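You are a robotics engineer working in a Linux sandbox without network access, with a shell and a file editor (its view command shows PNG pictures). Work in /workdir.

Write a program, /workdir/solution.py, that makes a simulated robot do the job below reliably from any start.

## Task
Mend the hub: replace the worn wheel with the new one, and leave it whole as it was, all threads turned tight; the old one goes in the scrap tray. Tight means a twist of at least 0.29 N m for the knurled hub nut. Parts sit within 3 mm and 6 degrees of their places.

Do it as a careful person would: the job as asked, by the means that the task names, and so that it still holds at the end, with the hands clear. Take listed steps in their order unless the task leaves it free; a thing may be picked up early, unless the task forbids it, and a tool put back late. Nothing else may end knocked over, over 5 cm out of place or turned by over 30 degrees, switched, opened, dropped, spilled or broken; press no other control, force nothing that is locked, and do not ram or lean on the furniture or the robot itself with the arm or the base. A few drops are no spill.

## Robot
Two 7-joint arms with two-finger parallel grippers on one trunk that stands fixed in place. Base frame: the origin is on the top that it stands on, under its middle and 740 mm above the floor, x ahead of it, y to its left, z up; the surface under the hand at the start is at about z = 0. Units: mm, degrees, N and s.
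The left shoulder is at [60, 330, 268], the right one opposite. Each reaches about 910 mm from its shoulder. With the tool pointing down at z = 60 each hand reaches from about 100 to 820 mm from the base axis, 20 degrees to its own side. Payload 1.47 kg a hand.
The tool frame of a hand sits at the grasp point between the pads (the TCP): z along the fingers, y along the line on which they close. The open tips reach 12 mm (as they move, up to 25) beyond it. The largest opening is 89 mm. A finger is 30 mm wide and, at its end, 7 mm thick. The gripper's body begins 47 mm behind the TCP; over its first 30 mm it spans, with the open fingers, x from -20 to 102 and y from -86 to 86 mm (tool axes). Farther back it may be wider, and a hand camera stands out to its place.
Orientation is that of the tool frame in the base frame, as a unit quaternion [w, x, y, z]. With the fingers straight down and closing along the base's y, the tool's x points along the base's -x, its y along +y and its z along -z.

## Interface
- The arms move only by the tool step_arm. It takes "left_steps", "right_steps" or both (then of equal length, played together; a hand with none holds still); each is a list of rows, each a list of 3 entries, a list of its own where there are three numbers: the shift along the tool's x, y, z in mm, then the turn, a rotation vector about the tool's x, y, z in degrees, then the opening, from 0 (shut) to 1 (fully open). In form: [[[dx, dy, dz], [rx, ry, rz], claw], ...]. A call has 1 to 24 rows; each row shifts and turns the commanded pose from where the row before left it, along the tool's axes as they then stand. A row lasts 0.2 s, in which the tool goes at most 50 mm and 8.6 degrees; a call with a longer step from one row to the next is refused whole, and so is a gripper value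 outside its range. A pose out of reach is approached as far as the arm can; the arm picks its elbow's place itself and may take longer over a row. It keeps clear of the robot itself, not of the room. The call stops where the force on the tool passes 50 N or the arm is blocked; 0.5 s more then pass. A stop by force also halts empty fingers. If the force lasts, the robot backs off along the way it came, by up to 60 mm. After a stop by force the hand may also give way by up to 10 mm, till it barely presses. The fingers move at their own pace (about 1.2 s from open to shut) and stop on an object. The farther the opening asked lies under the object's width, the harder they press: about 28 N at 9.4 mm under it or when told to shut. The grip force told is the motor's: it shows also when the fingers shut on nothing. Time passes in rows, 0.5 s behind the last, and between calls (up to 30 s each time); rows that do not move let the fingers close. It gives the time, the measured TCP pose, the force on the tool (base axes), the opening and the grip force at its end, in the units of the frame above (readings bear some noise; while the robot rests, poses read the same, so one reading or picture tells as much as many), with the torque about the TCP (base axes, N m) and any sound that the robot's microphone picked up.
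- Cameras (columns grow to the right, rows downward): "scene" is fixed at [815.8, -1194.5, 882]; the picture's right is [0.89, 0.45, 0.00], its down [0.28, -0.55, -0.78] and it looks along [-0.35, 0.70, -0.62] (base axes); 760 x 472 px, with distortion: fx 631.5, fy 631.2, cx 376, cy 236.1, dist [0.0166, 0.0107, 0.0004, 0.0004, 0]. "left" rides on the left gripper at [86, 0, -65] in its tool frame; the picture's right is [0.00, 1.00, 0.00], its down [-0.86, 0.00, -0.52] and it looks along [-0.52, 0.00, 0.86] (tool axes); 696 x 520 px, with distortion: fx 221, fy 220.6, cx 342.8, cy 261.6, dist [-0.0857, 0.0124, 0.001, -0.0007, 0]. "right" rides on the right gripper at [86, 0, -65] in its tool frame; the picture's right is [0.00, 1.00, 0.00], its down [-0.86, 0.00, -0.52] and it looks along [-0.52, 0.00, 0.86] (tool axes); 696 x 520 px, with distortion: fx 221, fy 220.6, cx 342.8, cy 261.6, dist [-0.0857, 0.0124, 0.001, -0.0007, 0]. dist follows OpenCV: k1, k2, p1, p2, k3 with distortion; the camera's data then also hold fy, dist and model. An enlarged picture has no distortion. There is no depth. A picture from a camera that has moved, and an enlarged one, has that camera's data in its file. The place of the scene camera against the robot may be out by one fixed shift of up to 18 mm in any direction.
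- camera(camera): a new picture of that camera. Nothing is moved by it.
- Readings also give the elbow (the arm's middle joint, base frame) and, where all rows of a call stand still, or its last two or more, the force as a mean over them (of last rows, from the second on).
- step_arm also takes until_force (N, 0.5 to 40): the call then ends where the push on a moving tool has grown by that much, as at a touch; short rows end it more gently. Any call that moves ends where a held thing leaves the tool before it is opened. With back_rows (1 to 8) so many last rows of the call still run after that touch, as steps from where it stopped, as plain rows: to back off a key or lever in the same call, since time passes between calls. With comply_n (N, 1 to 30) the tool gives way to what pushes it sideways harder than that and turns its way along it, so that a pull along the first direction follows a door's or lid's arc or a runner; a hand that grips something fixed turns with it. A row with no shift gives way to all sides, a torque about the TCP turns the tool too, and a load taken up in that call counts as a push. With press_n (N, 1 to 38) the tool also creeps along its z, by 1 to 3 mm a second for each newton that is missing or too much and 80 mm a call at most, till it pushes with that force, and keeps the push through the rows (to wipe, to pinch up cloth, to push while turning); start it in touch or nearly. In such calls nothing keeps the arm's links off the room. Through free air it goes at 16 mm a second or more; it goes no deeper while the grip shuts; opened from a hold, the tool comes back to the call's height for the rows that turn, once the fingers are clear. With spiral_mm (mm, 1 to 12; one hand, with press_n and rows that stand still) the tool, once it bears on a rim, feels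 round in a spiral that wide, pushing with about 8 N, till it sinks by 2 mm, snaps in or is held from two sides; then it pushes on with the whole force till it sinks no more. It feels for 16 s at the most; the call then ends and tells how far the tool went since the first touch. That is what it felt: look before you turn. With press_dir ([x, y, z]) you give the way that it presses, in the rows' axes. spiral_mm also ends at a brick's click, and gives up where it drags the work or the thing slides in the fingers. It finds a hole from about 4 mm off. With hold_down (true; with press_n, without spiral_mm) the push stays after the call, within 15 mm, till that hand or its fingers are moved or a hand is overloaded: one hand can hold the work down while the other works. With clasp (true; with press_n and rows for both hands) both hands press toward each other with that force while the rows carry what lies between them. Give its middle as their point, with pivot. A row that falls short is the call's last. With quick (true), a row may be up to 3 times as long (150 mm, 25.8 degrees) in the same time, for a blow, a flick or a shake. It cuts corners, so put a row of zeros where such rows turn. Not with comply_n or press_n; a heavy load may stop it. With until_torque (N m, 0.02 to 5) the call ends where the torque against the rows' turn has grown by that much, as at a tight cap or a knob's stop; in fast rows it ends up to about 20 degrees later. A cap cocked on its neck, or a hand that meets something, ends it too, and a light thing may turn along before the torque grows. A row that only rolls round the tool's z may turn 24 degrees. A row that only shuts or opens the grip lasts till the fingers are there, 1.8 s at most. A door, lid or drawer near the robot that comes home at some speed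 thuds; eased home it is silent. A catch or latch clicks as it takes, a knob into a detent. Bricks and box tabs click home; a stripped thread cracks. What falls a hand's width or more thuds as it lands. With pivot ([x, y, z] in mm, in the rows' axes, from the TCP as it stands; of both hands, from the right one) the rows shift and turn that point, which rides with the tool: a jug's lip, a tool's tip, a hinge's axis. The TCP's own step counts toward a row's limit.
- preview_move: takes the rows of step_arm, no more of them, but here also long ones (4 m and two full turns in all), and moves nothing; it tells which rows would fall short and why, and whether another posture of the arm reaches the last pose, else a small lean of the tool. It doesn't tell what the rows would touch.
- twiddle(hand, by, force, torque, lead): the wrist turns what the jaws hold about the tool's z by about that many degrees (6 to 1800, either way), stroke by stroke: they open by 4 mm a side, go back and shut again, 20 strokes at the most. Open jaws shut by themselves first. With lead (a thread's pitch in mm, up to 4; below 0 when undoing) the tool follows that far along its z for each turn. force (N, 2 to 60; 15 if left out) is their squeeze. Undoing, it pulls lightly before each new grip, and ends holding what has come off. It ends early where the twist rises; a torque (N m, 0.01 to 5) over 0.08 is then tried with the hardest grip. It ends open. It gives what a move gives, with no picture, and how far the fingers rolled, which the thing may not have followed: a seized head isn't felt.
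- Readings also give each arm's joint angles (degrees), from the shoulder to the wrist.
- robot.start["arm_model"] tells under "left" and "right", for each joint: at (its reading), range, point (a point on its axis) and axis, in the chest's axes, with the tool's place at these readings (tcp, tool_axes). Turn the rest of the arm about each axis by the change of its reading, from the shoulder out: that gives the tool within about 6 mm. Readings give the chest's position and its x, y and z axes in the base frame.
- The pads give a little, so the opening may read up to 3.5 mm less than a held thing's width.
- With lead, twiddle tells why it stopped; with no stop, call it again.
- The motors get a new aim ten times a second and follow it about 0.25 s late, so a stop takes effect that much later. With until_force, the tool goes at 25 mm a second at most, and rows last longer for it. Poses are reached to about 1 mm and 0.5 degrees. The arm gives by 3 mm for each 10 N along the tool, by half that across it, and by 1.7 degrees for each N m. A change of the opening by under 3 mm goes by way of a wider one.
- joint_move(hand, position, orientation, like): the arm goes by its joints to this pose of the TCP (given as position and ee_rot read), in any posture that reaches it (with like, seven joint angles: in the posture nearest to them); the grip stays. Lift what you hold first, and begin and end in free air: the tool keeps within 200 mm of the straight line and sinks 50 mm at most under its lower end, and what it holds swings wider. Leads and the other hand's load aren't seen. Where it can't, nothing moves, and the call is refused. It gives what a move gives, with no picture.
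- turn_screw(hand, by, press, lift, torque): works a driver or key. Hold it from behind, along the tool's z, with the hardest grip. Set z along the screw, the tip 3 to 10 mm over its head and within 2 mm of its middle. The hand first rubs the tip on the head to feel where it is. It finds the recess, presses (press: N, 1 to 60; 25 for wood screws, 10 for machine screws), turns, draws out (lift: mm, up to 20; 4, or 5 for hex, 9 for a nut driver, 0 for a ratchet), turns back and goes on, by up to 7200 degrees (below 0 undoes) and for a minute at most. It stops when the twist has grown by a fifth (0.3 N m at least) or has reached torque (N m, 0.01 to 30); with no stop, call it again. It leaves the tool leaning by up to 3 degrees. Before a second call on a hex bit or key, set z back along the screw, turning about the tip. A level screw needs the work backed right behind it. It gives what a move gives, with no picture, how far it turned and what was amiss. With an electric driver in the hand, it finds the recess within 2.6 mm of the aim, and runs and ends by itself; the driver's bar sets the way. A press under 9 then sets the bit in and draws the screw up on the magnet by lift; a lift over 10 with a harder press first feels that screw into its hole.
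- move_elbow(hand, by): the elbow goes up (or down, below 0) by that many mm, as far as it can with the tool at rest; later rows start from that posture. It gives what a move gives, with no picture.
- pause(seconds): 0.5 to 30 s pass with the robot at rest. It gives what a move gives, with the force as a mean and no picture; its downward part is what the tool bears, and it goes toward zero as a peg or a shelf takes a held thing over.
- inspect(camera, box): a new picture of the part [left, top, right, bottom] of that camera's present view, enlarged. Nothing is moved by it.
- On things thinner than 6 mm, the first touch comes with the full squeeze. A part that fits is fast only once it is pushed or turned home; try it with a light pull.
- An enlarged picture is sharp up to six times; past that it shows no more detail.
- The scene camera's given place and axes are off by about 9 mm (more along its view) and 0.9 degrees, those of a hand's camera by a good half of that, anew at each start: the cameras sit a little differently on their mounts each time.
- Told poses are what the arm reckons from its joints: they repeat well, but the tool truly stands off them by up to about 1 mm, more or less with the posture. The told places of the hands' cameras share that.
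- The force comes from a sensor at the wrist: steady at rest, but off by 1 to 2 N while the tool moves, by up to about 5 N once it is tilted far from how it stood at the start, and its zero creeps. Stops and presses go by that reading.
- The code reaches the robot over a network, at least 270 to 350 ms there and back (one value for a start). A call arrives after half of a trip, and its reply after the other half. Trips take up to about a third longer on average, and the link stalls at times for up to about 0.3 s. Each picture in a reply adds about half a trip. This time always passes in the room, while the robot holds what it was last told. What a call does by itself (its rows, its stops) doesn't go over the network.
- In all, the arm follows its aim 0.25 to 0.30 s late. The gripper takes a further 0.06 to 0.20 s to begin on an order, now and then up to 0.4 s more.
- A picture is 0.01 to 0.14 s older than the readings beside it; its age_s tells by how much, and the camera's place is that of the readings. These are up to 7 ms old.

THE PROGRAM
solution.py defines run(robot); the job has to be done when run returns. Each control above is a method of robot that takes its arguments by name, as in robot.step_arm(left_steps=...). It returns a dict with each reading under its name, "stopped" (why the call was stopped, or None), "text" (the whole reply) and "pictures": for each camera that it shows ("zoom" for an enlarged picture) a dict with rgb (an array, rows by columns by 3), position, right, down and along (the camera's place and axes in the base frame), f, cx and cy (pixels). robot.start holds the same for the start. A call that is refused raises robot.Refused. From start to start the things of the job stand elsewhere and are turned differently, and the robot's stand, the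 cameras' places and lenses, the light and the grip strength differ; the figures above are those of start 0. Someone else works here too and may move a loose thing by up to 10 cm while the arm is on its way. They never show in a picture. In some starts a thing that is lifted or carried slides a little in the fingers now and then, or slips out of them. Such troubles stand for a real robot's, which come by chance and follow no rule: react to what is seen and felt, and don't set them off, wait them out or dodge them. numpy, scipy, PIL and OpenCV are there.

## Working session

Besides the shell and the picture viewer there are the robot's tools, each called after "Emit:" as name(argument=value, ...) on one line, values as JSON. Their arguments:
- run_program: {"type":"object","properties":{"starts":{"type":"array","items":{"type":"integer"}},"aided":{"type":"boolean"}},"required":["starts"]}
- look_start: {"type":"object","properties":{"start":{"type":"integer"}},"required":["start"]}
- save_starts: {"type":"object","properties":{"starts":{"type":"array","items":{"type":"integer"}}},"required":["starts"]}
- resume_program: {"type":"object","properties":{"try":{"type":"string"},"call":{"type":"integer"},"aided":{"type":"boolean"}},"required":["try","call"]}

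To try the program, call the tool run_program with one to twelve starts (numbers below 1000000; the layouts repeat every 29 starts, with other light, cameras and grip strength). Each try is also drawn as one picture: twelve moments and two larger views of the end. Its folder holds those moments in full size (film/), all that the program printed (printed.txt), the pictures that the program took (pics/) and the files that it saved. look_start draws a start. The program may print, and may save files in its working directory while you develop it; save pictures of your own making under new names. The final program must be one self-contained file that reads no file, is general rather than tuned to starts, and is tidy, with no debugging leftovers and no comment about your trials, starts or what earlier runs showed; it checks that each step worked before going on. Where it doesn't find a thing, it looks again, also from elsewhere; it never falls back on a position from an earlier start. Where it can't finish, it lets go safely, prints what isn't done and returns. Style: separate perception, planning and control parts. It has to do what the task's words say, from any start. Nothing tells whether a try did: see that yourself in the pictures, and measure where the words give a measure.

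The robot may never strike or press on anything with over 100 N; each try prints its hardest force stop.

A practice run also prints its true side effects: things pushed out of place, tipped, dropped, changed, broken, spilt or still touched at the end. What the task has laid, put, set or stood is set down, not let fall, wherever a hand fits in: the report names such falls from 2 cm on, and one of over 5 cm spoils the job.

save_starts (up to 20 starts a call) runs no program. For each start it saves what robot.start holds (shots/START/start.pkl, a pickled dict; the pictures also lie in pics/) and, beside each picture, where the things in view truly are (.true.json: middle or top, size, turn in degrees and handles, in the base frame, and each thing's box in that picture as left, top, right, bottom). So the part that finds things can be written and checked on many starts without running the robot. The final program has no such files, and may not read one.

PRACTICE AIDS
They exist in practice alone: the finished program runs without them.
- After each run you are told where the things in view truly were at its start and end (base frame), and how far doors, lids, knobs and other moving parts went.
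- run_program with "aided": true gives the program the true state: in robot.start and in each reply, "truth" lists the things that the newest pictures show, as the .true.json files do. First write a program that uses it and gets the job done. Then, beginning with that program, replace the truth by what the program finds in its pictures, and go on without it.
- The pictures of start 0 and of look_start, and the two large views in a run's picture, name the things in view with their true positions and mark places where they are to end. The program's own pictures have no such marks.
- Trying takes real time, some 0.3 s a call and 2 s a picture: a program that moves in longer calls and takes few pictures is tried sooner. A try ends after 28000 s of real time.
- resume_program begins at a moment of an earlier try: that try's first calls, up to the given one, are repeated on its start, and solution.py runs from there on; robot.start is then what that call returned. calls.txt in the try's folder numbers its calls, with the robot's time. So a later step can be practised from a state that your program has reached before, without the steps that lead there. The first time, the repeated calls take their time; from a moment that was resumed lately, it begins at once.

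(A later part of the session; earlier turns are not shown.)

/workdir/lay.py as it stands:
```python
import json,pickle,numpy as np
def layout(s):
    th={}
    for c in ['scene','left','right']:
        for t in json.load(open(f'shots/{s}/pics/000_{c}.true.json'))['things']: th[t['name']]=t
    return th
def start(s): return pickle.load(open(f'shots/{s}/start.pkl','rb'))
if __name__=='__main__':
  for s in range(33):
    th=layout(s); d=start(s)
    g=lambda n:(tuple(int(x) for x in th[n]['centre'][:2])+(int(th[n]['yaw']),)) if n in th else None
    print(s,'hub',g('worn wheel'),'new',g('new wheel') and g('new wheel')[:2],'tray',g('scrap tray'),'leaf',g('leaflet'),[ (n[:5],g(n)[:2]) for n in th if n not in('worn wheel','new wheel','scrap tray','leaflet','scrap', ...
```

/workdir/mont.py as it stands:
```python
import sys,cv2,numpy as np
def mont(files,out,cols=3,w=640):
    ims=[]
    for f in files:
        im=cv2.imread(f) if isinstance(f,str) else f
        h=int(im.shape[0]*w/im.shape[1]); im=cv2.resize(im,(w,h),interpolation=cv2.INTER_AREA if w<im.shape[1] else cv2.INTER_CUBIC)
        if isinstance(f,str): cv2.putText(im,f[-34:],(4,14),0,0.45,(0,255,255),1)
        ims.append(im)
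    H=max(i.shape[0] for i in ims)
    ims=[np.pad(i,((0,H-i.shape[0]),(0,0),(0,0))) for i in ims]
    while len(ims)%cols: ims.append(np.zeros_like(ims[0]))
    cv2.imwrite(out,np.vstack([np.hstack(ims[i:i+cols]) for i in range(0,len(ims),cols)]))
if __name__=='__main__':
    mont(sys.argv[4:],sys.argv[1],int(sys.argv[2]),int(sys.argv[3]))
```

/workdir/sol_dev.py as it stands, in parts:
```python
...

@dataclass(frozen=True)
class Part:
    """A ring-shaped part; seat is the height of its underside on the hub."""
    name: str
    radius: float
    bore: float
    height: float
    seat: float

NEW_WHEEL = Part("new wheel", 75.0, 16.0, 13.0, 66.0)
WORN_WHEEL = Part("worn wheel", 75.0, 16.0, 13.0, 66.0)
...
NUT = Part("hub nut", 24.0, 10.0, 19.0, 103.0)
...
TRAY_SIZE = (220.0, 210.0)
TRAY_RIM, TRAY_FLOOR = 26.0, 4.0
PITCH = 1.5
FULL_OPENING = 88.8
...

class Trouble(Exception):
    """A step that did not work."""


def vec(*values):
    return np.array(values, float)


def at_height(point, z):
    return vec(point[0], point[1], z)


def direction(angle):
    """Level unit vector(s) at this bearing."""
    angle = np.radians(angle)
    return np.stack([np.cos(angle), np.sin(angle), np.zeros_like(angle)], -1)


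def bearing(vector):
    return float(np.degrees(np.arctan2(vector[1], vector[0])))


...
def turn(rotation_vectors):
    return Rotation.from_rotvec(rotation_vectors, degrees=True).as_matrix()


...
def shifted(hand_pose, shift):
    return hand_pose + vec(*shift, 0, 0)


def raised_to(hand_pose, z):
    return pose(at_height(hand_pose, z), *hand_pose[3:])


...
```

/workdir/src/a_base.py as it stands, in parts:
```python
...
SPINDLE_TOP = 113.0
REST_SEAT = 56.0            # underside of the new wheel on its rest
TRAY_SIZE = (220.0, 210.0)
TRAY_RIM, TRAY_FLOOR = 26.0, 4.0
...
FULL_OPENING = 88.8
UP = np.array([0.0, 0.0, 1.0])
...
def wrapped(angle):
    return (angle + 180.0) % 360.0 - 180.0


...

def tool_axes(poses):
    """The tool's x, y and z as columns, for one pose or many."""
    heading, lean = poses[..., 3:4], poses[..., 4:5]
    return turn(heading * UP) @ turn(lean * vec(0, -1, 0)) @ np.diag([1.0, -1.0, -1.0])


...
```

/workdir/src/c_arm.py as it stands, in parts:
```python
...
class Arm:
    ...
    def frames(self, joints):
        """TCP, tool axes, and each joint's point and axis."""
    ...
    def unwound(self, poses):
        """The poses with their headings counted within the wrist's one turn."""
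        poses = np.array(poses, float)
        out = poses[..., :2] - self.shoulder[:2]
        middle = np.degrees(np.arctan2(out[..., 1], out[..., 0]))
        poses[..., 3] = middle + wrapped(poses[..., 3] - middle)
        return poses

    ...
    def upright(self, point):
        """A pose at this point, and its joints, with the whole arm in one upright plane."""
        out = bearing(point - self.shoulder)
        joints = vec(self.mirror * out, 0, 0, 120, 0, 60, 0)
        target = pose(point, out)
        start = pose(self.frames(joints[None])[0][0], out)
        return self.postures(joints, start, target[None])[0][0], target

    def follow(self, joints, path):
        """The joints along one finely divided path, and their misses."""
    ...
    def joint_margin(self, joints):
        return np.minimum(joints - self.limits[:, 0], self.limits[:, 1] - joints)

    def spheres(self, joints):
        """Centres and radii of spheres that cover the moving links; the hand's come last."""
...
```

View /workdir/my/m.png

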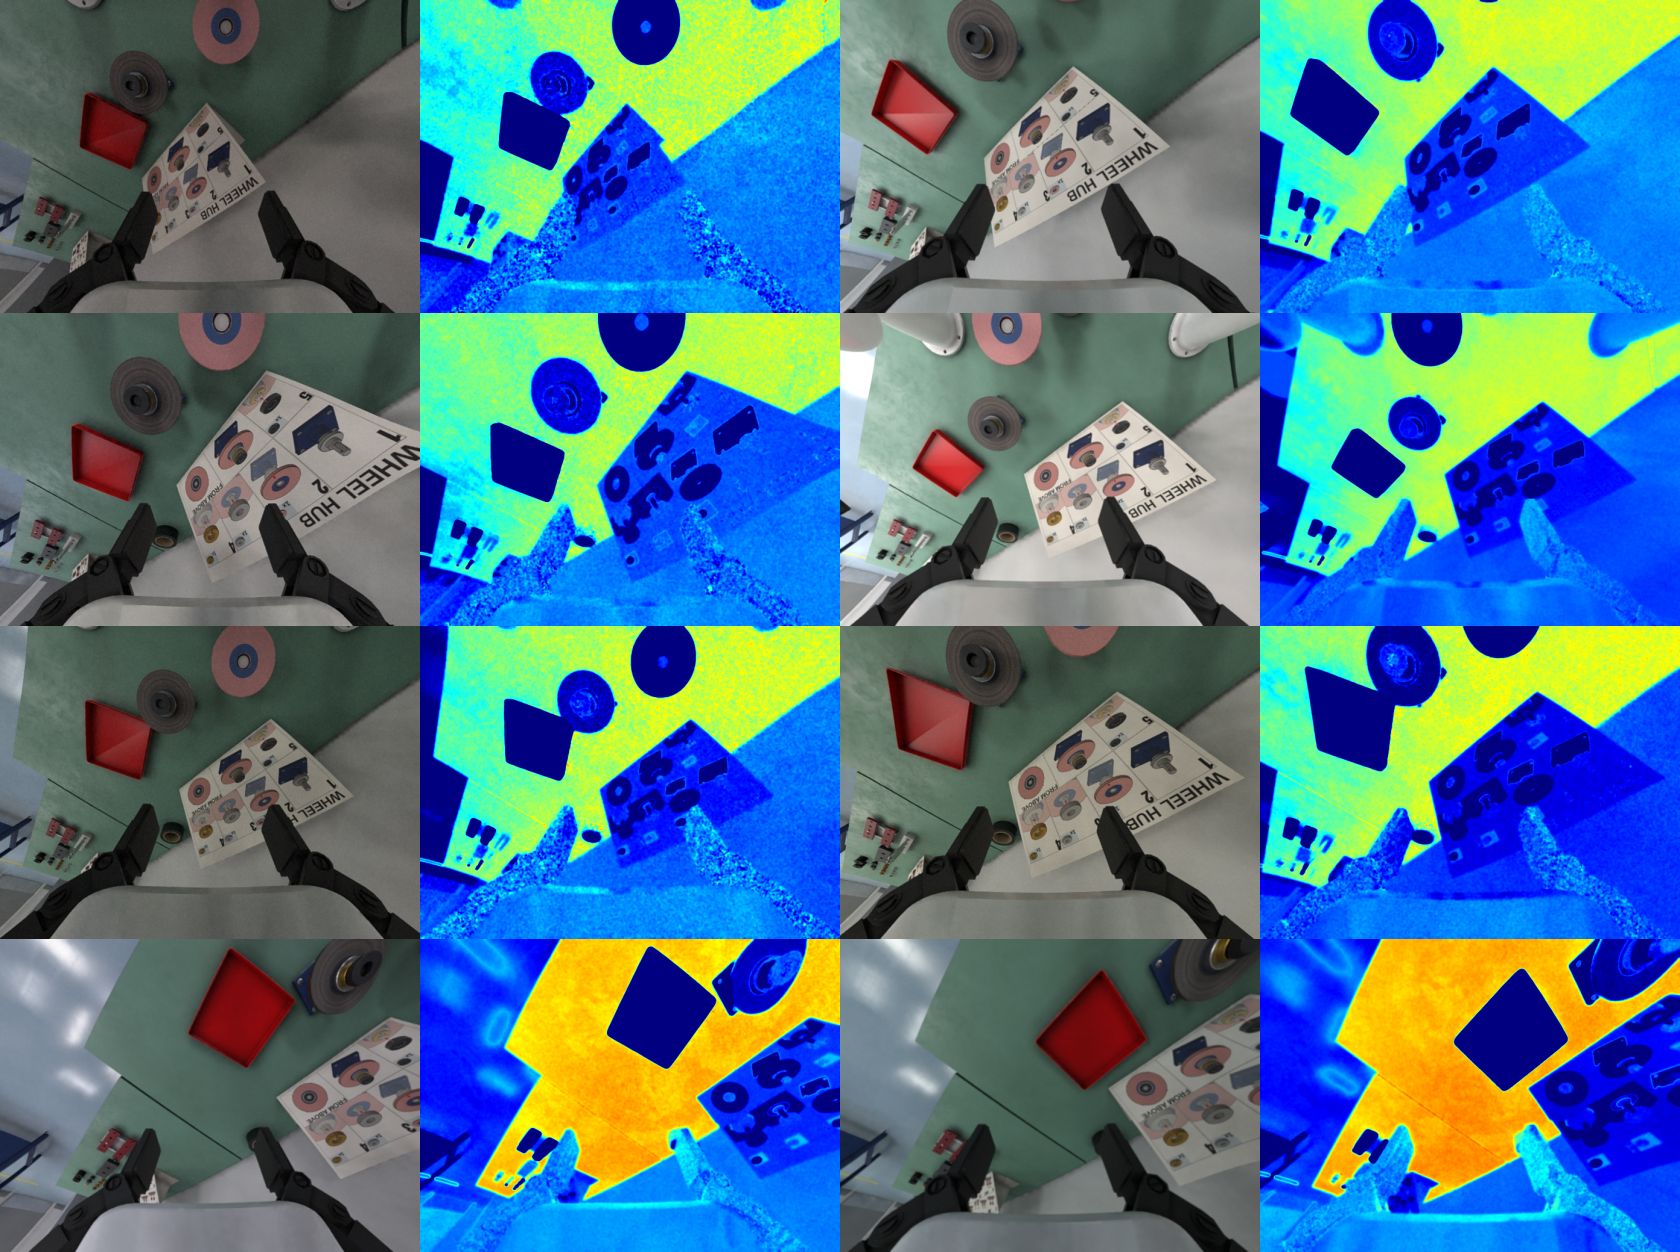

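```bash
cd /workdir && cat > src/b_see.py <<'E'

# =============================================================================
# Perception
# =============================================================================

class Grid:
    """A level raster of places; its first index runs along x, its second along y."""

    def __init__(self, low, high, step):
        self.low, self.step = np.array(low[:2], float), step
        ticks = [np.arange(low[i], high[i], step) for i in (0, 1)]
        self.xy = np.stack(np.meshgrid(*ticks, indexing="ij"), -1).astype(float)

    @classmethod
    def around(cls, centre, half, step):
        return cls(centre[:2] - half, centre[:2] + half, step)

    def points(self, z):
        return np.dstack([self.xy, np.full(self.xy.shape[:2], z)])

    def offsets(self, half):
        """Places about a middle cell, for templates."""
        count = int(np.ceil(half / self.step))
        return np.mgrid[-count:count + 1, -count:count + 1] * float(self.step)

    def peak(self, scores):
        cell = np.unravel_index(np.argmax(scores), scores.shape)
        return self.xy[cell], float(scores[cell])

    def read(self, values, points):
        cells = np.moveaxis((points[..., :2] - self.low) / self.step, -1, 0)
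        return ndimage.map_coordinates(values, cells, order=1)


WORK_AREA = Grid((-150, -850), (900, 650), 3)


class View:
    """A picture of a hand camera. mount is the shift and turn by which the
    camera truly sits off its told place, in the camera's own axes."""

    def __init__(self, picture, balance, mount=np.zeros(6)):
        self.lens = picture
        self.image = cv2.GaussianBlur((picture["rgb"] * balance).astype(np.float32), (0, 0), 0.8)
        told = np.array([picture["right"], picture["down"], picture["along"]], float)
        self.position = np.array(picture["position"], float) + mount[:3] @ told
        self.axes = turn(mount[3:]).T @ told

    def rays(self, points):
        local = (points - self.position) @ self.axes.T
        depth = np.maximum(local[..., 2], 1.0)
        return np.clip(local[..., 0] / depth, -3, 3), np.clip(local[..., 1] / depth, -3, 3)

    def project(self, points):
        x, y = self.rays(points)
        k1, k2, p1, p2, k3 = self.lens.get("dist", np.zeros(5))
        r2 = x * x + y * y
        gain = 1 + r2 * (k1 + r2 * (k2 + r2 * k3))
        across = x * gain + 2 * p1 * x * y + p2 * (r2 + 2 * x * x)
        down = y * gain + 2 * p2 * x * y + p1 * (r2 + 2 * y * y)
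        return (self.lens["cx"] + self.lens["f"] * across,
                self.lens["cy"] + self.lens.get("fy", self.lens["f"]) * down)

    def shows(self, points):
        """Whether the points are in the picture and not behind the open gripper."""
        u, v = self.project(points)
        x, y = self.rays(points)
        gripper = (y > 0.64) | (y > 0.1) & (abs(x) > 0.3) & (abs(x) < 0.5 + 1.5 * y)
        height, width = self.image.shape[:2]
        return (u > 2) & (u < width - 3) & (v > 2) & (v < height - 3) & ~gripper

    def colours(self, points):
        """The colours seen at a two-dimensional array of points."""
        u, v = self.project(points)
        return cv2.remap(self.image, u.astype(np.float32), v.astype(np.float32),
                         cv2.INTER_LINEAR, borderMode=cv2.BORDER_REPLICATE)


def white_balance(picture):
    """Colour gains from the gripper's white body at the foot of a whole picture."""
    height, width = picture["rgb"].shape[:2]
    white = np.median(picture["rgb"][height - 30:, 2 * width // 5:3 * width // 5], axis=(0, 1))
    return white.mean() / np.maximum(white, 1)


def shares(colours):
    """Red, green and blue against the brightness."""
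    return np.moveaxis(colours / (colours.mean(-1, keepdims=True) + 10), -1, 0)


def is_green(colours):
    red, green, blue = shares(colours)
    tinted = (green - red > 0.075) & (green > blue)
    brightness = colours.mean(-1)
    return tinted & (brightness > 0.4 * np.median(brightness[tinted])) if tinted.any() else tinted


def is_red(colours):
    red, green, blue = shares(colours)
    return (red - green > 0.2) & (green - blue < 0.25)


def is_yellow(colours):
    red, green, blue = shares(colours)
    return (red > green) & (green - blue > 0.25)


def correlate(values, template):
    return cv2.filter2D(values.astype(np.float32), -1, template.astype(np.float32),
                        borderType=cv2.BORDER_CONSTANT)


def colour_map(views, test, z):
    """For each place of the work area at this height: in how many views it
    passes the colour test, and in how many it shows."""
    points = WORK_AREA.points(z)
    shown = [view.shows(points) for view in views]
    passed = [ndimage.binary_opening(test(view.colours(points)) & seen, np.ones((3, 3)))
              for view, seen in zip(views, shown)]
    return np.sum(passed, 0), np.sum(shown, 0)


def bare_bench(views):
    """1 where the bench top is seen bare, -1 where something else is, 0 where nothing is seen."""
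    green, shown = colour_map(views, is_green, 0.0)
    patches, _ = ndimage.label(green)
    large = np.bincount(patches.ravel())[patches] * WORK_AREA.step ** 2 > 80 ** 2
    return np.where((green > 0) & large, 1.0, -np.sign(shown))


def best_match(evidence, inside, outside, half, angles):
    """Where and how turned the evidence is highest inside a shape and lowest round it."""
    x, y = WORK_AREA.offsets(half)
    best = (None, 0.0, -np.inf)
    for angle in angles:
        cos, sin, _ = direction(angle)
        along, across = x * cos + y * sin, y * cos - x * sin
        plus, minus = inside(along, across), outside(along, across)
        place, score = WORK_AREA.peak(correlate(evidence, plus / plus.sum() - minus / minus.sum()))
        if score > best[2]:
            best = (at_height(place, 0.0), float(angle), score)
    return best


def find_wall(bench):
    """The longest straight edge at which the bench ends ahead: its normal and distance."""
    bare = WORK_AREA.xy[(bench > 0) & ~ndimage.binary_erosion(bench > 0)]
    edge = WORK_AREA.xy[(bench > 0) & ndimage.binary_dilation(bench < 0)]
    if len(edge) == 0:
        return None
    normals = direction(np.arange(-70, 70, 0.5))
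    ends = np.sort(bare @ normals[:, :2].T, axis=0)[-5]
    lengths = (np.abs(edge @ normals[:, :2].T - ends) < 12).sum(0) * WORK_AREA.step
    best = np.argmax(lengths)
    return (normals[best], ends[best] - 6) if lengths[best] > 150 else None


def find_leaflet(bench):
    """The leaflet by its foot, a long edge with bare bench before it."""
    half = LEAFLET_SIZE[0] / 2
    foot, facing, score = best_match(
        bench, lambda back, side: (abs(side) < half) & (back < 0) & (back > -12),
        lambda back, side: (abs(side) < half) & (back > 0) & (back < 12),
        half + 10, np.arange(-80, 81, 1.5))
    return Placed(foot, facing) if score > 1.2 else None


def find_tray(views):
    """The red tray's middle, and the bearing of its longer side."""
    red, shown = colour_map(views, is_red, TRAY_RIM)

    def beyond(along, across):
        return np.maximum(abs(along) - TRAY_SIZE[0] / 2, abs(across) - TRAY_SIZE[1] / 2)

    middle, angle, score = best_match(
        red / np.maximum(shown, 1), lambda *at: abs(beyond(*at) + 12) < 12,
        lambda *at: abs(beyond(*at) - 12) < 12, 190, np.arange(-90, 90, 3))
    return Placed(middle, angle) if score > 0.5 else None


def ring_votes(view, rings, grid, z):
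    """For each place of the grid, how well edges run round it at these radii."""
    points = grid.points(z)
    colours = np.log(view.colours(points) + 15)
    gx, gy = (ndimage.gaussian_filter(colours, (0.8, 0.8, 0), order=order)
              for order in ((1, 0, 0), (0, 1, 0)))
    weight = view.shows(points) / (np.sum(gx * gx + gy * gy, -1) + 0.05 ** 2)
    x, y = grid.offsets(max(rings) + 3 * grid.step)
    band = np.mean([np.exp(-0.5 * ((np.hypot(x, y) - radius) / grid.step) ** 2) / radius
                    for radius in rings], 0)
    band /= band.sum()
    angle = 2 * np.arctan2(y, x)
    return (correlate(weight * np.sum(gx * gx - gy * gy, -1), band * np.cos(angle))
            + correlate(weight * np.sum(2 * gx * gy, -1), band * np.sin(angle)))

E
python3 - <<'E'
s=open('/workdir/src/a_base.py').read()
s=s.replace('''class Trouble''','''@dataclass(frozen=True)
class Placed:
    """Where a thing stands and how it is turned."""
    place: np.ndarray
    angle: float


class Trouble''')
s=s.replace("PITCH = 1.5","LEAFLET_SIZE = (420.0, 193.0, 265.0)    # it leans back from its foot\nPITCH = 1.5")
open('/workdir/src/a_base.py','w').write(s)
E
cat src/a_base.py src/b_see.py src/c_arm.py > sol_dev.py
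cat > t_see.py <<'E'
from sol_dev import *
from lay import *
import time
from mont import mont
ims=[]
for s in range(40):
    st=start(s);th=layout(s); t=time.time()
    V=[View(st['pictures'][h],white_balance(st['pictures'][h])) for h in('left','right')]
    b=bare_bench(V); w=find_wall(b)
    hub=np.array(th['worn wheel']['centre']); n=direction(th['worn wheel']['yaw']+90.)
    if w: b[WORK_AREA.points(0)@w[0]>w[1]-40]=0
    L=find_leaflet(b); T=find_tray(V)
    lf=th['leaflet']; foot=at_height(lf['centre'],0)-96.5*direction(lf['yaw']+90.)
    v=sum(ring_votes(x,[75],WORK_AREA,79) for x in V); c,sc=WORK_AREA.peak(v)
    print(s,'wall',w and (round(bearing(w[0])-bearing(n),1),round(w[1]-w[0]@hub)),'leaf',L and ((L.place-foot)[:2].round(),L.angle-lf['yaw']-90),'tray',T and 'scrap tray' in th and ((T.place-th['scrap tray']['centre'])[:2],(T.angle-th['scrap tray']['yaw']+45)%90-45),'hub',c-hub[:2],round(sc,2),round(time.time()-t,1))
    if s in(2,3,22,26,5,8,19,23): ims.append(cv2.cvtColor(((b+1)*127).astype('u1'),cv2.COLOR_GRAY2BGR))
mont(ims,'my/m.png',4,400)
E
python3 t_see.py | sed 's/array//g; s/np.float64//g'
```

```text
0 wall (-0.5, 446) leaf (([-54.,  48.]), 0.0) tray (([ 0., -1.]), 0.0) hub [1. 6.] 0.83 1.8
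1 wall (-1.0, 446) leaf (([-12.,   6.]), 0.0) tray (([-3., -4.]), 1.0) hub [-11.  -5.] 0.97 1.8
2 wall (0.5, 447) leaf (([-2.,  9.]), 0.0) tray (([-3., -1.]), 2.0) hub [-3. -5.] 0.75 1.8
3 wall (-0.5, 457) leaf (([1., 1.]), 0.0) tray (([-10.,  -1.]), -1.0) hub [-2.  0.] 0.78 1.8
4 wall (0.5, 450) leaf (([-5.,  4.]), 0.0) tray (([-8.,  0.]), 0.0) hub [-2. -6.] 1.27 1.7
5 wall (1.0, 446) leaf (([-8.,  6.]), -0.5) tray (([ 3., -5.]), 1.0) hub [-5. -6.] 0.88 1.7
6 wall (-1.5, 453) leaf (([-28.,  40.]), -1.0) tray (([-2.,  7.]), -1.0) hub [-2.  6.] 1.11 1.6
7 wall (-4.5, 437) leaf (([-8., 17.]), -1.0) tray (([-4.,  8.]), -1.0) hub [0. 7.] 0.88 1.4
8 wall (0.5, 452) leaf (([-8., 10.]), -1.0) tray (([-3.,  5.]), -1.0) hub [-98. 184.] 1.03 1.7
9 wall (0.0, 432) leaf (([ 0., -6.]), -0.5) tray (([-3., -9.]), 0.0) hub [-13.   6.] 0.7 1.9
10 wall (5.0, 504) leaf (([6., 8.]), -1.0) tray (([3., 2.]), 1.0) hub [-119.  216.] 1.31 1.9
11 wall (0.0, 447) leaf (([ 21., -13.]), -0.5) tray (([-2.,  1.]), -1.0) hub [-2. -3.] 0.96 1.7
12 wall (-2.0, 445) leaf (([-1.,  3.]), 0.5) tray (([-3.,  1.]), 1.0) hub [-3. -2.] 0.63 1.9
13 wall None leaf (([-1., 10.]), -0.5) tray (([-4.,  0.]), 1.0) hub [ -5. -15.] 0.89 1.9
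14 wall (0.5, 456) leaf (([2., 5.]), 0.0) tray (([3., 4.]), 1.0) hub [ 3. -2.] 0.99 1.8
15 wall None leaf (([2., 2.]), -0.5) tray (([-5., -8.]), 1.0) hub [1. 0.] 0.93 1.9
16 wall (0.5, 451) leaf (([-12.,  23.]), 1.0) tray (([ 3., -2.]), -2.0) hub [ 2. -6.] 1.01 1.9
17 wall (-1.5, 444) leaf (([-1.,  1.]), 0.0) tray (([-1.,  2.]), -3.0) hub [-1.  0.] 1.06 1.9
18 wall (-2.0, 457) leaf (([3., 1.]), -1.0) tray (([-5.,  5.]), -2.0) hub [-8.  5.] 1.03 1.7
19 wall (-1.5, 441) leaf (([2., 2.]), 0.0) tray (([-4., -8.]), 1.0) hub [-5. -9.] 0.77 1.4
20 wall (-0.5, 460) leaf (([-5., 14.]), -0.5) tray (([-1.,  5.]), 0.0) hub [-2.  3.] 1.29 1.4
21 wall (-1.5, 454) leaf (([-3.,  9.]), 0.0) tray (([4., 6.]), -1.0) hub [4. 0.] 0.82 1.4
22 wall (-0.5, 451) leaf (([-3., -8.]), 0.0) tray False hub [-2.  0.] 1.26 1.5
23 wall (-1.5, 443) leaf (([4., 5.]), 0.0) tray (([0., 9.]), 0.0) hub [-5.  1.] 0.86 1.8
24 wall None leaf (([ 2., -2.]), 0.0) tray (([8., 1.]), 0.0) hub [294.  34.] 0.58 1.5
25 wall (0.0, 453) leaf (([-4., -2.]), 0.5) tray (([38., -1.]), -5.0) hub [ 324. -404.] 0.65 1.5
26 wall (0.5, 456) leaf (([ 5., -4.]), 0.0) tray (([8., 1.]), -2.0) hub [ 318. -401.] 0.67 1.7
27 wall (0.0, 456) leaf (([6., 3.]), -1.0) tray (([-1., -1.]), -3.0) hub [ 6. -2.] 0.77 1.4
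28 wall None leaf (([-173.,  332.]), -62.0) tray (([ 0., -1.]), 0.0) hub [4. 0.] 1.05 1.8
29 wall (-1.5, 449) leaf (([ 6., -6.]), 0.0) tray (([  3., -10.]), 0.0) hub [ 4. -3.] 1.18 1.7
30 wall (-1.0, 442) leaf (([-3., -3.]), 0.0) tray (([-3., -4.]), 1.0) hub [-5. -5.] 1.13 1.7
31 wall (0.5, 460) leaf (([10., -3.]), 1.5) tray (([ 0., -1.]), 2.0) hub [ -3. -14.] 0.67 1.6
32 wall (0.0, 460) leaf (([ 4., -2.]), 0.0) tray (([-1.,  2.]), -1.0) hub [-2. -3.] 1.04 1.7
33 wall (1.0, 456) leaf (([ 4., -3.]), 1.0) tray (([1., 0.]), 0.0) hub [1. 0.] 1.32 1.5
34 wall (1.0, 453) leaf (([1., 3.]), 1.0) tray (([0., 1.]), 1.0) hub [-128.  141.] 1.18 2.0
35 wall (-0.5, 449) leaf (([-1.,  1.]), 0.5) tray (([-5.,  7.]), -1.0) hub [-2.  0.] 1.33 1.9
36 wall None leaf (([-11.,  11.]), -1.0) tray (([-4.,  2.]), -1.0) hub [231. 124.] 0.56 1.9
37 wall (-2.0, 438) leaf (([-14.,  13.]), -2.5) tray (([-15.,   8.]), -1.0) hub [-11.   7.] 1.19 1.9
38 wall None leaf (([0., 3.]), -0.5) tray (([ 3., -3.]), 0.0) hub [-7. -9.] 0.93 1.5
39 wall (-0.5, 449) leaf (([-15.,  14.]), 0.5) tray (([ 3., -4.]), 1.0) hub [ 4. -6.] 1.13 1.8
```

```bash
cd /workdir && cat > src/b_see2.py <<'E'

def edge_strengths(view, rings, centre, width):
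    """From 0 to 1, how sharply the colour changes across each ring, all round it."""
    outward = direction(np.arange(0, 360, 3.0))
    rings = np.array(rings)[:, None, :]
    points = centre + rings[..., :1] * outward + rings[..., 1:] * UP
    inner, outer = (np.log(view.colours(points + side * width * outward) + 15) for side in (-1, 1))
    change = np.linalg.norm(outer - inner, axis=-1)
    return view.shows(points) * change / (change + 0.2)


def fit_rings(view, rings, guess, reach):
    """The centre, within reach of the guess, about which the view best shows
    the rings (radius and height), and the share of the first one that it shows."""
    radius, top = rings[0]
    grid = Grid.around(guess, reach + radius + 5, 0.7)
    near = np.linalg.norm(grid.xy - guess[:2], axis=-1) <= reach
    radii = [r for r, height in rings if abs(height - top) <= 1]
    peaks = {z: grid.peak(near * ring_votes(view, radii, grid, z + top))
             for z in guess[2] + np.arange(-9, 10, 3)}
    z = max(peaks, key=lambda z: peaks[z][1])
    centre = at_height(peaks[z][0], z)
    sight = (centre - view.position) / np.linalg.norm(centre - view.position)
    for width in (1.0, 0.5, 0.25):
        corners = centre + width * np.array([[0, 0, 0], [1, 0, 0], [0, 1, 0], 3 * sight])
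        centre = minimize(lambda at: -edge_strengths(view, rings, at, width).mean(), centre,
                          method="Nelder-Mead",
                          options={"initial_simplex": corners, "xatol": 0.02}).x
    return centre, float(np.mean(edge_strengths(view, rings[:1], centre, 0.8) > 0.4))


def fit_mount(views, sightings, z):
    """A camera's mount and a fixed thing's place, from where it seemed to be in several views."""
    def misfit(unknowns):
        mount, place = unknowns[:6], at_height(unknowns[6:], z)
        errors = [mount / [5, 5, 5, 0.6, 0.6, 0.6]]
        for view, sighting in zip(views, sightings):
            seen = view.axes @ (sighting - view.position)
            error = turn(mount[3:]) @ seen + mount[:3] - view.axes @ (place - view.position)
            in_depth = seen * (error @ seen) / (seen @ seen)
            errors.append((error - in_depth) / 0.3 + in_depth / 1.0)
        return np.concatenate(errors)

    fit = least_squares(misfit, np.r_[np.zeros(6), np.mean(sightings, 0)[:2]])
    return fit.x[:6], at_height(fit.x[6:], z), float(np.abs(fit.fun[6:]).max())

E
cat > src/d_room.py <<'E'

def gap_to_post(points, centre, radius, top):
    aside = np.hypot(points[..., 0] - centre[0], points[..., 1] - centre[1]) - radius
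    return np.hypot(np.maximum(aside, 0), np.maximum(points[..., 2] - top, 0))


def gap_to_mast(points):
    """The robot's own mast: a round foot, and a pole that leans back from it."""
    pole = np.hypot(0.97 * (points[..., 0] - 18 + 0.257 * points[..., 2]), points[..., 1]) - 24
    return np.minimum(pole, gap_to_post(points, (0, 0), 48, 48))


class Room:
    """What stands round the robot, as it was last seen."""

    def __init__(self):
        self.bench = self.wall = self.leaflet = self.tray = self.hub = self.rest = None
        self.parts = {}     # the middle of each part's underside

    def gaps(self, points, without=()):
        """The distance from each point to the nearest thing, some parts left out."""
        gaps = [gap_to_mast(points)]
        gaps += [gap_to_post(points, place, part.radius, place[2] + part.height)
                 for part, place in self.parts.items() if part not in without]
        if self.hub is not None:
            gaps += [gap_to_post(points, self.hub, *size) for size in HUB_SHAPE]
        if self.rest is not None:
            gaps += [gap_to_post(points, self.rest, *size) for size in REST_SHAPE]
        if self.wall is not None:
            gaps.append(self.wall[1] - 15 - points @ self.wall[0])
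        if self.leaflet is not None:
            width, depth, height = LEAFLET_SIZE
            back, side, z = self.leaflet.local(points)
            face = (z * depth - back * height) / np.hypot(depth, height)
            off = np.maximum.reduce([face, back - depth, z - height, 0 * z])
            gaps.append(np.hypot(np.maximum(abs(side) - width / 2 - 15, 0), off) - 10)
        if self.tray is not None:
            along, across, z = self.tray.local(points)
            rim = np.maximum(abs(along) - TRAY_SIZE[0] / 2, abs(across) - TRAY_SIZE[1] / 2)
            gaps.append(np.hypot(rim + 2, np.maximum(z - TRAY_RIM, 0)) - 2)
        return np.minimum.reduce(gaps)

    def free_places(self, radius, spacing):
        """Places on the bench with bare top for this far round them."""
        bare = ndimage.distance_transform_edt(self.bench > 0) * WORK_AREA.step
        skip = round(spacing / WORK_AREA.step)
        places = WORK_AREA.points(0.0)[::skip, ::skip][bare[::skip, ::skip] > radius]
        return places[self.gaps(places) > radius]

E
cat > src/e_plan.py <<'E'

class Planner:
    """Chooses poses and ways that keep the arms clear of the room and of each other."""

    MARGIN = 5.0        # the least clearance that is accepted
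    AMPLE = 25.0        # more than this is no better

    def __init__(self, start, room, hands):
        self.arms = {side: Arm(side, start) for side in SIDES}
        self.room, self.hands = room, hands

    def own_clearance(self, side, joints, without=()):
        """For each posture, the room left to things and, counted alike, to the joints' ends."""
        arm = self.arms[side]
        centres, radii = arm.spheres(joints)
        gaps = self.room.gaps(centres, without)
        for column in (self.arms[name].shoulder for name in SIDES):
            gaps[:, 6:] = np.minimum(gaps[:, 6:], gap_to_post(centres[:, 6:], column, 55, 310))
        play = arm.joint_margin(joints) * [2, 2, 2, 20, 2, 2, 1]
        return np.minimum((gaps - radii).min(1), play.min(1))

    def mutual_clearance(self, joints):
        (left, radii), (right, _) = (self.arms[side].spheres(joints[side]) for side in SIDES)
        squares = (np.sum(left ** 2, -1)[:, :, None] + np.sum(right ** 2, -1)[:, None]
                   - 2 * left @ right.swapaxes(1, 2))
        return (np.sqrt(squares) - radii[:, None] - radii).min((1, 2))

    def clearance(self, side, joints, misses=0.0, without=()):
        """As own_clearance, with the other arm where it is now."""
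        both = {name: joints if name == side else self.hands.joints(name)[None] for name in SIDES}
        room = np.minimum(self.own_clearance(side, joints, without), self.mutual_clearance(both))
        return np.minimum(room, self.AMPLE) - 100 * (np.asarray(misses) > 1)

    def postures(self, side, poses):
        """Joints for poses near one another, with the elbow up, and their misses."""
        arm = self.arms[side]
        return arm.postures(*arm.upright(poses[:, :3].mean(0)), arm.unwound(poses))

    def path_clearance(self, side, poses, without=()):
        """The least clearance on straight lines through the poses, from where the hand is."""
        path = divided([self.hands.pose(side), *poses], 20, 10)
        return self.clearance(side, *self.arms[side].follow(self.hands.joints(side), path),
                              without).min()

    def route(self, side, goal):
        """Postures to swing through to the goal's: itself, or one other before it."""
        start = self.hands.joints(side)
        shares = np.linspace(0, 1, 16)[:, None, None]

        def least(a, b):
            joints = (a + shares * (b - a)).reshape(-1, 7)
            return self.clearance(side, joints).reshape(len(shares), -1).min(0)

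        wanted = self.clearance(side, np.array([start, goal])).min() - 3
        if least(start[None], goal[None])[0] >= wanted:
            return [goal]
        places = np.mgrid[150:451:75, -480:321:80, 220:421:100].reshape(3, -1).T
        detours, misses = self.postures(
            side, np.array([pose(place, bearing(place - self.arms[side].shoulder))
                            for place in places]))
        detours = np.vstack([np.c_[detours[misses < 1, :6], np.full(sum(misses < 1), roll)]
                             for roll in (start[6], (start[6] + goal[6]) / 2, goal[6])])
        clear = np.minimum(least(start[None], detours), least(detours, goal[None]))
        length = np.linalg.norm(detours - start, axis=1) + np.linalg.norm(detours - goal, axis=1)
        best = np.argmax(np.minimum(clear, wanted) - length / 100)
        if clear[best] < min(wanted, self.MARGIN):
            raise Trouble(f"no clear way for the {side} arm")
        return [detours[best], goal]

    def best_pose(self, side, poses, heading, without=()):
        """Of these poses a clear one near the wanted heading."""
        clear = self.clearance(side, *self.postures(side, poses), without)
        best = np.argmax(np.minimum(clear, 15) - abs(wrapped(poses[:, 3] - heading)) / 20)
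        if clear[best] < self.MARGIN:
            raise Trouble(f"no room for the {side} hand there")
        return self.arms[side].unwound(poses[best])

    def viewpoint(self, side, target, height, heading):
        """A pose with the TCP at this height from which the camera looks almost straight down."""
        aside = CAMERA_PLACE[0] - 0.15 * (height - CAMERA_PLACE[2] - target[2])
        poses = [pose(at_height(target, height) - aside * direction(angle), angle)
                 for angle in heading + np.arange(0, 360, 15)]
        return self.best_pose(side, np.array(poses), heading)
E
cat > src/g_ctl.py <<'E'


# =============================================================================
# Control
# =============================================================================

class Hands:
    """Moves the hands and keeps the newest readings."""

    ROWS_PER_CALL = 24

    def __init__(self, robot):
        self.robot = robot
        self.readings = dict(robot.start)
        self.claws = dict.fromkeys(SIDES, 1.0)
        self.aims, self.aimed_axes = {}, {}
        for side in SIDES:
            here = pose(self.position(side), bearing(self.axes(side)[:, 0]))
            self.aims[side] = Arm(side, robot.start).unwound(here)
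            self.aimed_axes[side] = self.axes(side)

    def position(self, side):
        return np.array(self.readings[f"{side}_position"], float)

    def axes(self, side):
        return Rotation.from_quat(self.readings[f"{side}_ee_rot"], scalar_first=True).as_matrix()

    def pose(self, side):
        aim, x = self.aims[side], self.axes(side)[:, 0]
        return pose(self.position(side), aim[3] + wrapped(bearing(x) - aim[3]),
                    np.degrees(np.arcsin(x[2])))

    def joints(self, side):
        return np.array(self.readings[f"{side}_joint angles"], float)

    def width(self, side):
        return self.readings[f"{side}_gripper_width"]

    def force(self, side):
        return np.array(self.readings[f"{side}_ft_force"], float)

    def twist(self, side):
        """The torque on the tool about the upright."""
        return self.readings[f"{side}_wrist_torque"][2]

    def note(self, reply):
        self.readings.update(reply)
        for side in SIDES:
            if f"{side}_mean force" in reply:
                self.readings[f"{side}_ft_force"] = reply[f"{side}_mean force"]
        return reply

    def start_afresh(self, side):
        """Reckon the next move from where the hand is, not from where it was sent."""
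        self.aims[side], self.aimed_axes[side] = self.pose(side), self.axes(side)

    def rows(self, side, path):
        rows = []
        for target in path:
            before, after = self.aimed_axes[side], tool_axes(target)
            shift = (target[:3] - self.aims[side][:3]) @ before
            twist = Rotation.from_matrix(before.T @ after).as_rotvec(degrees=True)
            rows.append([shift.round(4).tolist(), twist.round(4).tolist(), self.claws[side]])
            self.aims[side], self.aimed_axes[side] = target, after
        return rows

    def play(self, paths, **options):
        """Send the hands along finely divided paths. True if a touch or twist
        that was asked for ended the move; any other stop is trouble."""
        length = max(map(len, paths.values()))
        for first in range(0, length, self.ROWS_PER_CALL):
            steps = {f"{side}_steps": self.rows(side, path[first:first + self.ROWS_PER_CALL])
                     for side, path in paths.items()}
            reply = self.note(self.robot.step_arm(**steps, **options))
            fell_short = "out of reach" in reply["text"]
            if reply["stopped"] or fell_short or "press_n" in options:
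                for side in paths:
                    self.start_afresh(side)
            if fell_short:
                raise Trouble("a pose was out of reach")
            if reply["stopped"]:
                if not options:
                    raise Trouble(reply["stopped"])
                return True
        return False

    def move(self, side, *poses, stride=30.0, turning=8.0, settle=0, **options):
        """Go straight through the poses, by at most stride and turning in each row."""
        path = divided([self.aims[side], *poses], stride, turning)
        return self.play({side: path + path[-1:] * settle}, **options)

    def move_exactly(self, side, target):
        """In free air: go to the pose, and take out what error is left."""
        for _ in range(3):
            self.start_afresh(side)
            if np.abs(self.aims[side] - target).max() < 0.3:
                break
            self.move(side, target, stride=20, settle=1)

    def swing(self, side, target, axes, joints):
        """Go by the joints to a pose with these tool axes, in this posture."""
        try:
            reply = self.note(self.robot.joint_move(
                hand=side, position=target[:3].tolist(), like=joints.tolist(),
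                orientation=Rotation.from_matrix(axes).as_quat(scalar_first=True).tolist()))
        except self.robot.Refused as refusal:
            raise Trouble(str(refusal)) from refusal
        self.aims[side] = target
        self.start_afresh(side)
        if reply["stopped"]:
            raise Trouble(reply["stopped"])

    def open_to(self, side, opening):
        self.claws[side] = float(np.clip(opening / FULL_OPENING, 0, 1))
        self.play({side: [self.aims[side]]})
E
python3 - <<'E'
s=open('/workdir/src/a_base.py').read()
s=s.replace('''    angle: float

''','''    angle: float

    def local(self, points):
        """The points' distances along the angle's bearing, across it and upward."""
        return np.moveaxis((points - self.place) @ turn(UP * self.angle), -1, 0)

''',1)
s=s.replace("TRAY_SIZE =","HUB_SHAPE = ((78, 14), (32, 66), (11, SPINDLE_TOP))     # radius and top of each step\nREST_SHAPE = ((52, REST_SEAT), (16, 65))\nTRAY_SIZE =")
s=s.replace("UP = np","CAMERA_PLACE = (86.0, 0.0, -65.0)       # in the tool frame\nSIDES = (\"left\", \"right\")\nUP = np")
s=s.replace('''def tool_axes''','''def divided(poses, stride, turning):
    """The poses after the first, with as many between them as the steps' sizes ask for."""
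    path = []
    for a, b in zip(poses, poses[1:]):
        count = max(np.linalg.norm((b - a)[..., :3], axis=-1).max() / stride,
                    np.linalg.norm((b - a)[..., 3:], axis=-1).max() / turning)
        path += list(np.linspace(a, b, int(count) + 2)[1:])
    return path


def tool_axes''')
open('/workdir/src/a_base.py','w').write(s)
E
grep -n "mean" runs/010_start0/printed.txt | head -2 | cut -c1-200; head -c 1500 runs/010_start0/calls.txt
```

```text
1 2.0 s step_arm
2 3.9 s step_arm
3 5.9 s step_arm
4 8.2 s step_arm
5 12.6 s step_arm
6 14.3 s step_arm
7 19.0 s step_arm
8 21.0 s step_arm
9 25.5 s step_arm
10 27.2 s step_arm
11 31.8 s step_arm
12 34.2 s step_arm
13 38.7 s step_arm
14 40.4 s step_arm
15 44.8 s step_arm
16 47.1 s step_arm
17 51.6 s step_arm
18 53.3 s step_arm
19 57.9 s step_arm
20 60.2 s step_arm
21 64.7 s step_arm
22 66.3 s step_arm
23 66.7 s camera
24 68.9 s step_arm
25 73.0 s step_arm
26 74.6 s step_arm
27 78.0 s step_arm
28 79.7 s step_arm
29 81.0 s step_arm
30 81.3 s inspect
31 83.0 s step_arm
32 86.6 s step_arm
33 87.0 s inspect
34 90.0 s step_arm
35 92.3 s step_arm
36 95.2 s step_arm
37 95.5 s inspect
38 96.0 s camera
39 96.5 s inspect
40 99.2 s step_arm
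41 101.1 s step_arm
42 104.2 s step_arm
43 105.9 s step_arm
44 107.3 s step_arm
45 107.6 s inspect
46 109.2 s step_arm
47 111.5 s step_arm
48 111.8 s inspect
49 114.2 s step_arm
50 116.5 s step_arm
51 120.0 s step_arm
52 120.3 s inspect
53 120.8 s inspect
54 124.1 s step_arm
55 125.2 s step_arm
56 130.9 s step_arm
57 135.9 s step_arm
58 136.9 s step_arm
59 138.1 s step_arm
60 138.4 s inspect
61 139.8 s step_arm
62 143.8 s step_arm
63 144.1 s inspect
64 147.5 s step_arm
65 147.8 s inspect
66 148.3 s camera
67 150.2 s step_arm
68 153.7 s joint_move
69 156.8 s step_arm
70 159.4 s step_arm
71 161.5 s step_arm
72 163.2 s step_arm
73 164.9 s step_arm
74 166.6 s step_arm
75 168.3 s step_arm
76 169.9 s step_arm
77 170.2 s inspect
78 170.7 s inspect
79 171.2 s
```

```bash
cd /workdir && cat > src/b_see3.py <<'E'

class Camera:
    """A hand's camera, with what has been learnt about its colours and its mount."""

    def __init__(self, robot, side, hands):
        self.robot, self.side, self.hands = robot, side, hands
        self.first = robot.start["pictures"][side]
        self.first_pose = hands.position(side), hands.axes(side)
        self.balance = white_balance(self.first)
        self.mount = np.zeros(6)

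    def view(self, picture):
        return View(picture, self.balance, self.mount)

    def whole(self):
        return self.view(self.robot.camera(camera=self.side)["pictures"][self.side])

    def close_up(self, centre, radius):
        """An enlarged view of a level disc."""
        position, axes = self.first_pose
        change = self.hands.axes(self.side) @ axes.T
        now = {name: change @ self.first[name] for name in ("right", "down", "along")}
        now["position"] = self.hands.position(self.side) + change @ (self.first["position"] - position)
        u, v = self.view(self.first | now).project(centre + radius * direction(np.arange(0, 360, 15)))
        height, width = self.first["rgb"].shape[:2]
        box = np.clip([u.min(), v.min(), u.max(), v.max()], [0, 0, 20, 20],
                      [width - 20, height - 20, width, height])
        reply = self.robot.inspect(camera=self.side, box=box.astype(int).tolist())
        return self.view(reply["pictures"]["zoom"])

E
cat > mk.sh <<'E'
#!/bin/bash
cd /workdir; cat src/a_base.py src/b_see.py src/b_see2.py src/b_see3.py src/c_arm.py src/d_room.py src/e_plan.py src/g_ctl.py > sol_dev.py
E
chmod +x mk.sh; ./mk.sh; cat sol_dev.py - > solution.py <<'E'

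def run(robot):
    hands=Hands(robot); room=Room(); pl=Planner(robot.start,room,hands); cams={s:Camera(robot,s,hands) for s in SIDES}
    def travel(side,target):
        arm=pl.arms[side]
        for q in pl.route(side,pl.postures(side,target[None])[0][0]):
            t,R,_,_=arm.frames(q[None]); t0=hands.readings['time']; dq=abs(q-hands.joints(side))
            hands.swing(side,arm.unwound(pose(t[0],bearing(R[0][:,0]))),R[0],q)
            print('swing',side,dq.round(),round(hands.readings['time']-t0,1),(hands.joints(side)-q).round(1),(hands.pose(side)-target).round(1))
    views=[c.view(c.first) for c in cams.values()]
    for side,p,hs in(('left',(270,-20,430),(-180,-90,0)),('right',(330,-400,430),(-180,-90,0))):
        hands.move(side,raised_to(hands.aims[side],430))
        for h in hs:
            hands.move(side,pose(p,h),stride=45,settle=1); views.append(cams[side].whole())
    room.bench=b=bare_bench(views); room.wall=w=find_wall(b); b[WORK_AREA.points(0)@w[0]>w[1]-40]=0
    room.leaflet=find_leaflet(b); room.tray=find_tray(views)
    print(w,room.leaflet,room.tray)
    T={x['name']:vec(*x['centre']) for x in robot.camera(camera='left')['truth'] if 'centre' in x}
    room.hub=hub=at_height(T['worn wheel'],0); room.rest=at_height(T['new wheel'],0)
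    room.parts={p:at_height(hub,p.seat) for p in (NUT,WORN_WHEEL)}; room.parts[NEW_WHEEL]=at_height(room.rest,56)
    for side in('right','left'):
        if side=='right': travel('left',pose((300,60,400),-50))
        else: travel('right',pose((330,-480,400),-30))
        out=bearing(hub-pl.arms[side].shoulder)
        for dh,z in((135,190),(45,300),(-45,190),(-135,300)):
            travel(side,pl.viewpoint(side,at_height(hub,100),z,out+dh)); cams[side].close_up(at_height(hub,79),90)
    v=pl.viewpoint('left',at_height(room.rest,69),220,-150); travel('left',v); cams['left'].close_up(at_height(room.rest,69),90)
    for d in((10,0,0),(10,5,3),(0,0,0)):
        t=shifted(v,d)
        for k in range(3):
            hands.start_afresh('left'); hands.move('left',t,settle=1); print((hands.pose('left')-t).round(2))
E
```

```text
(no output)
```

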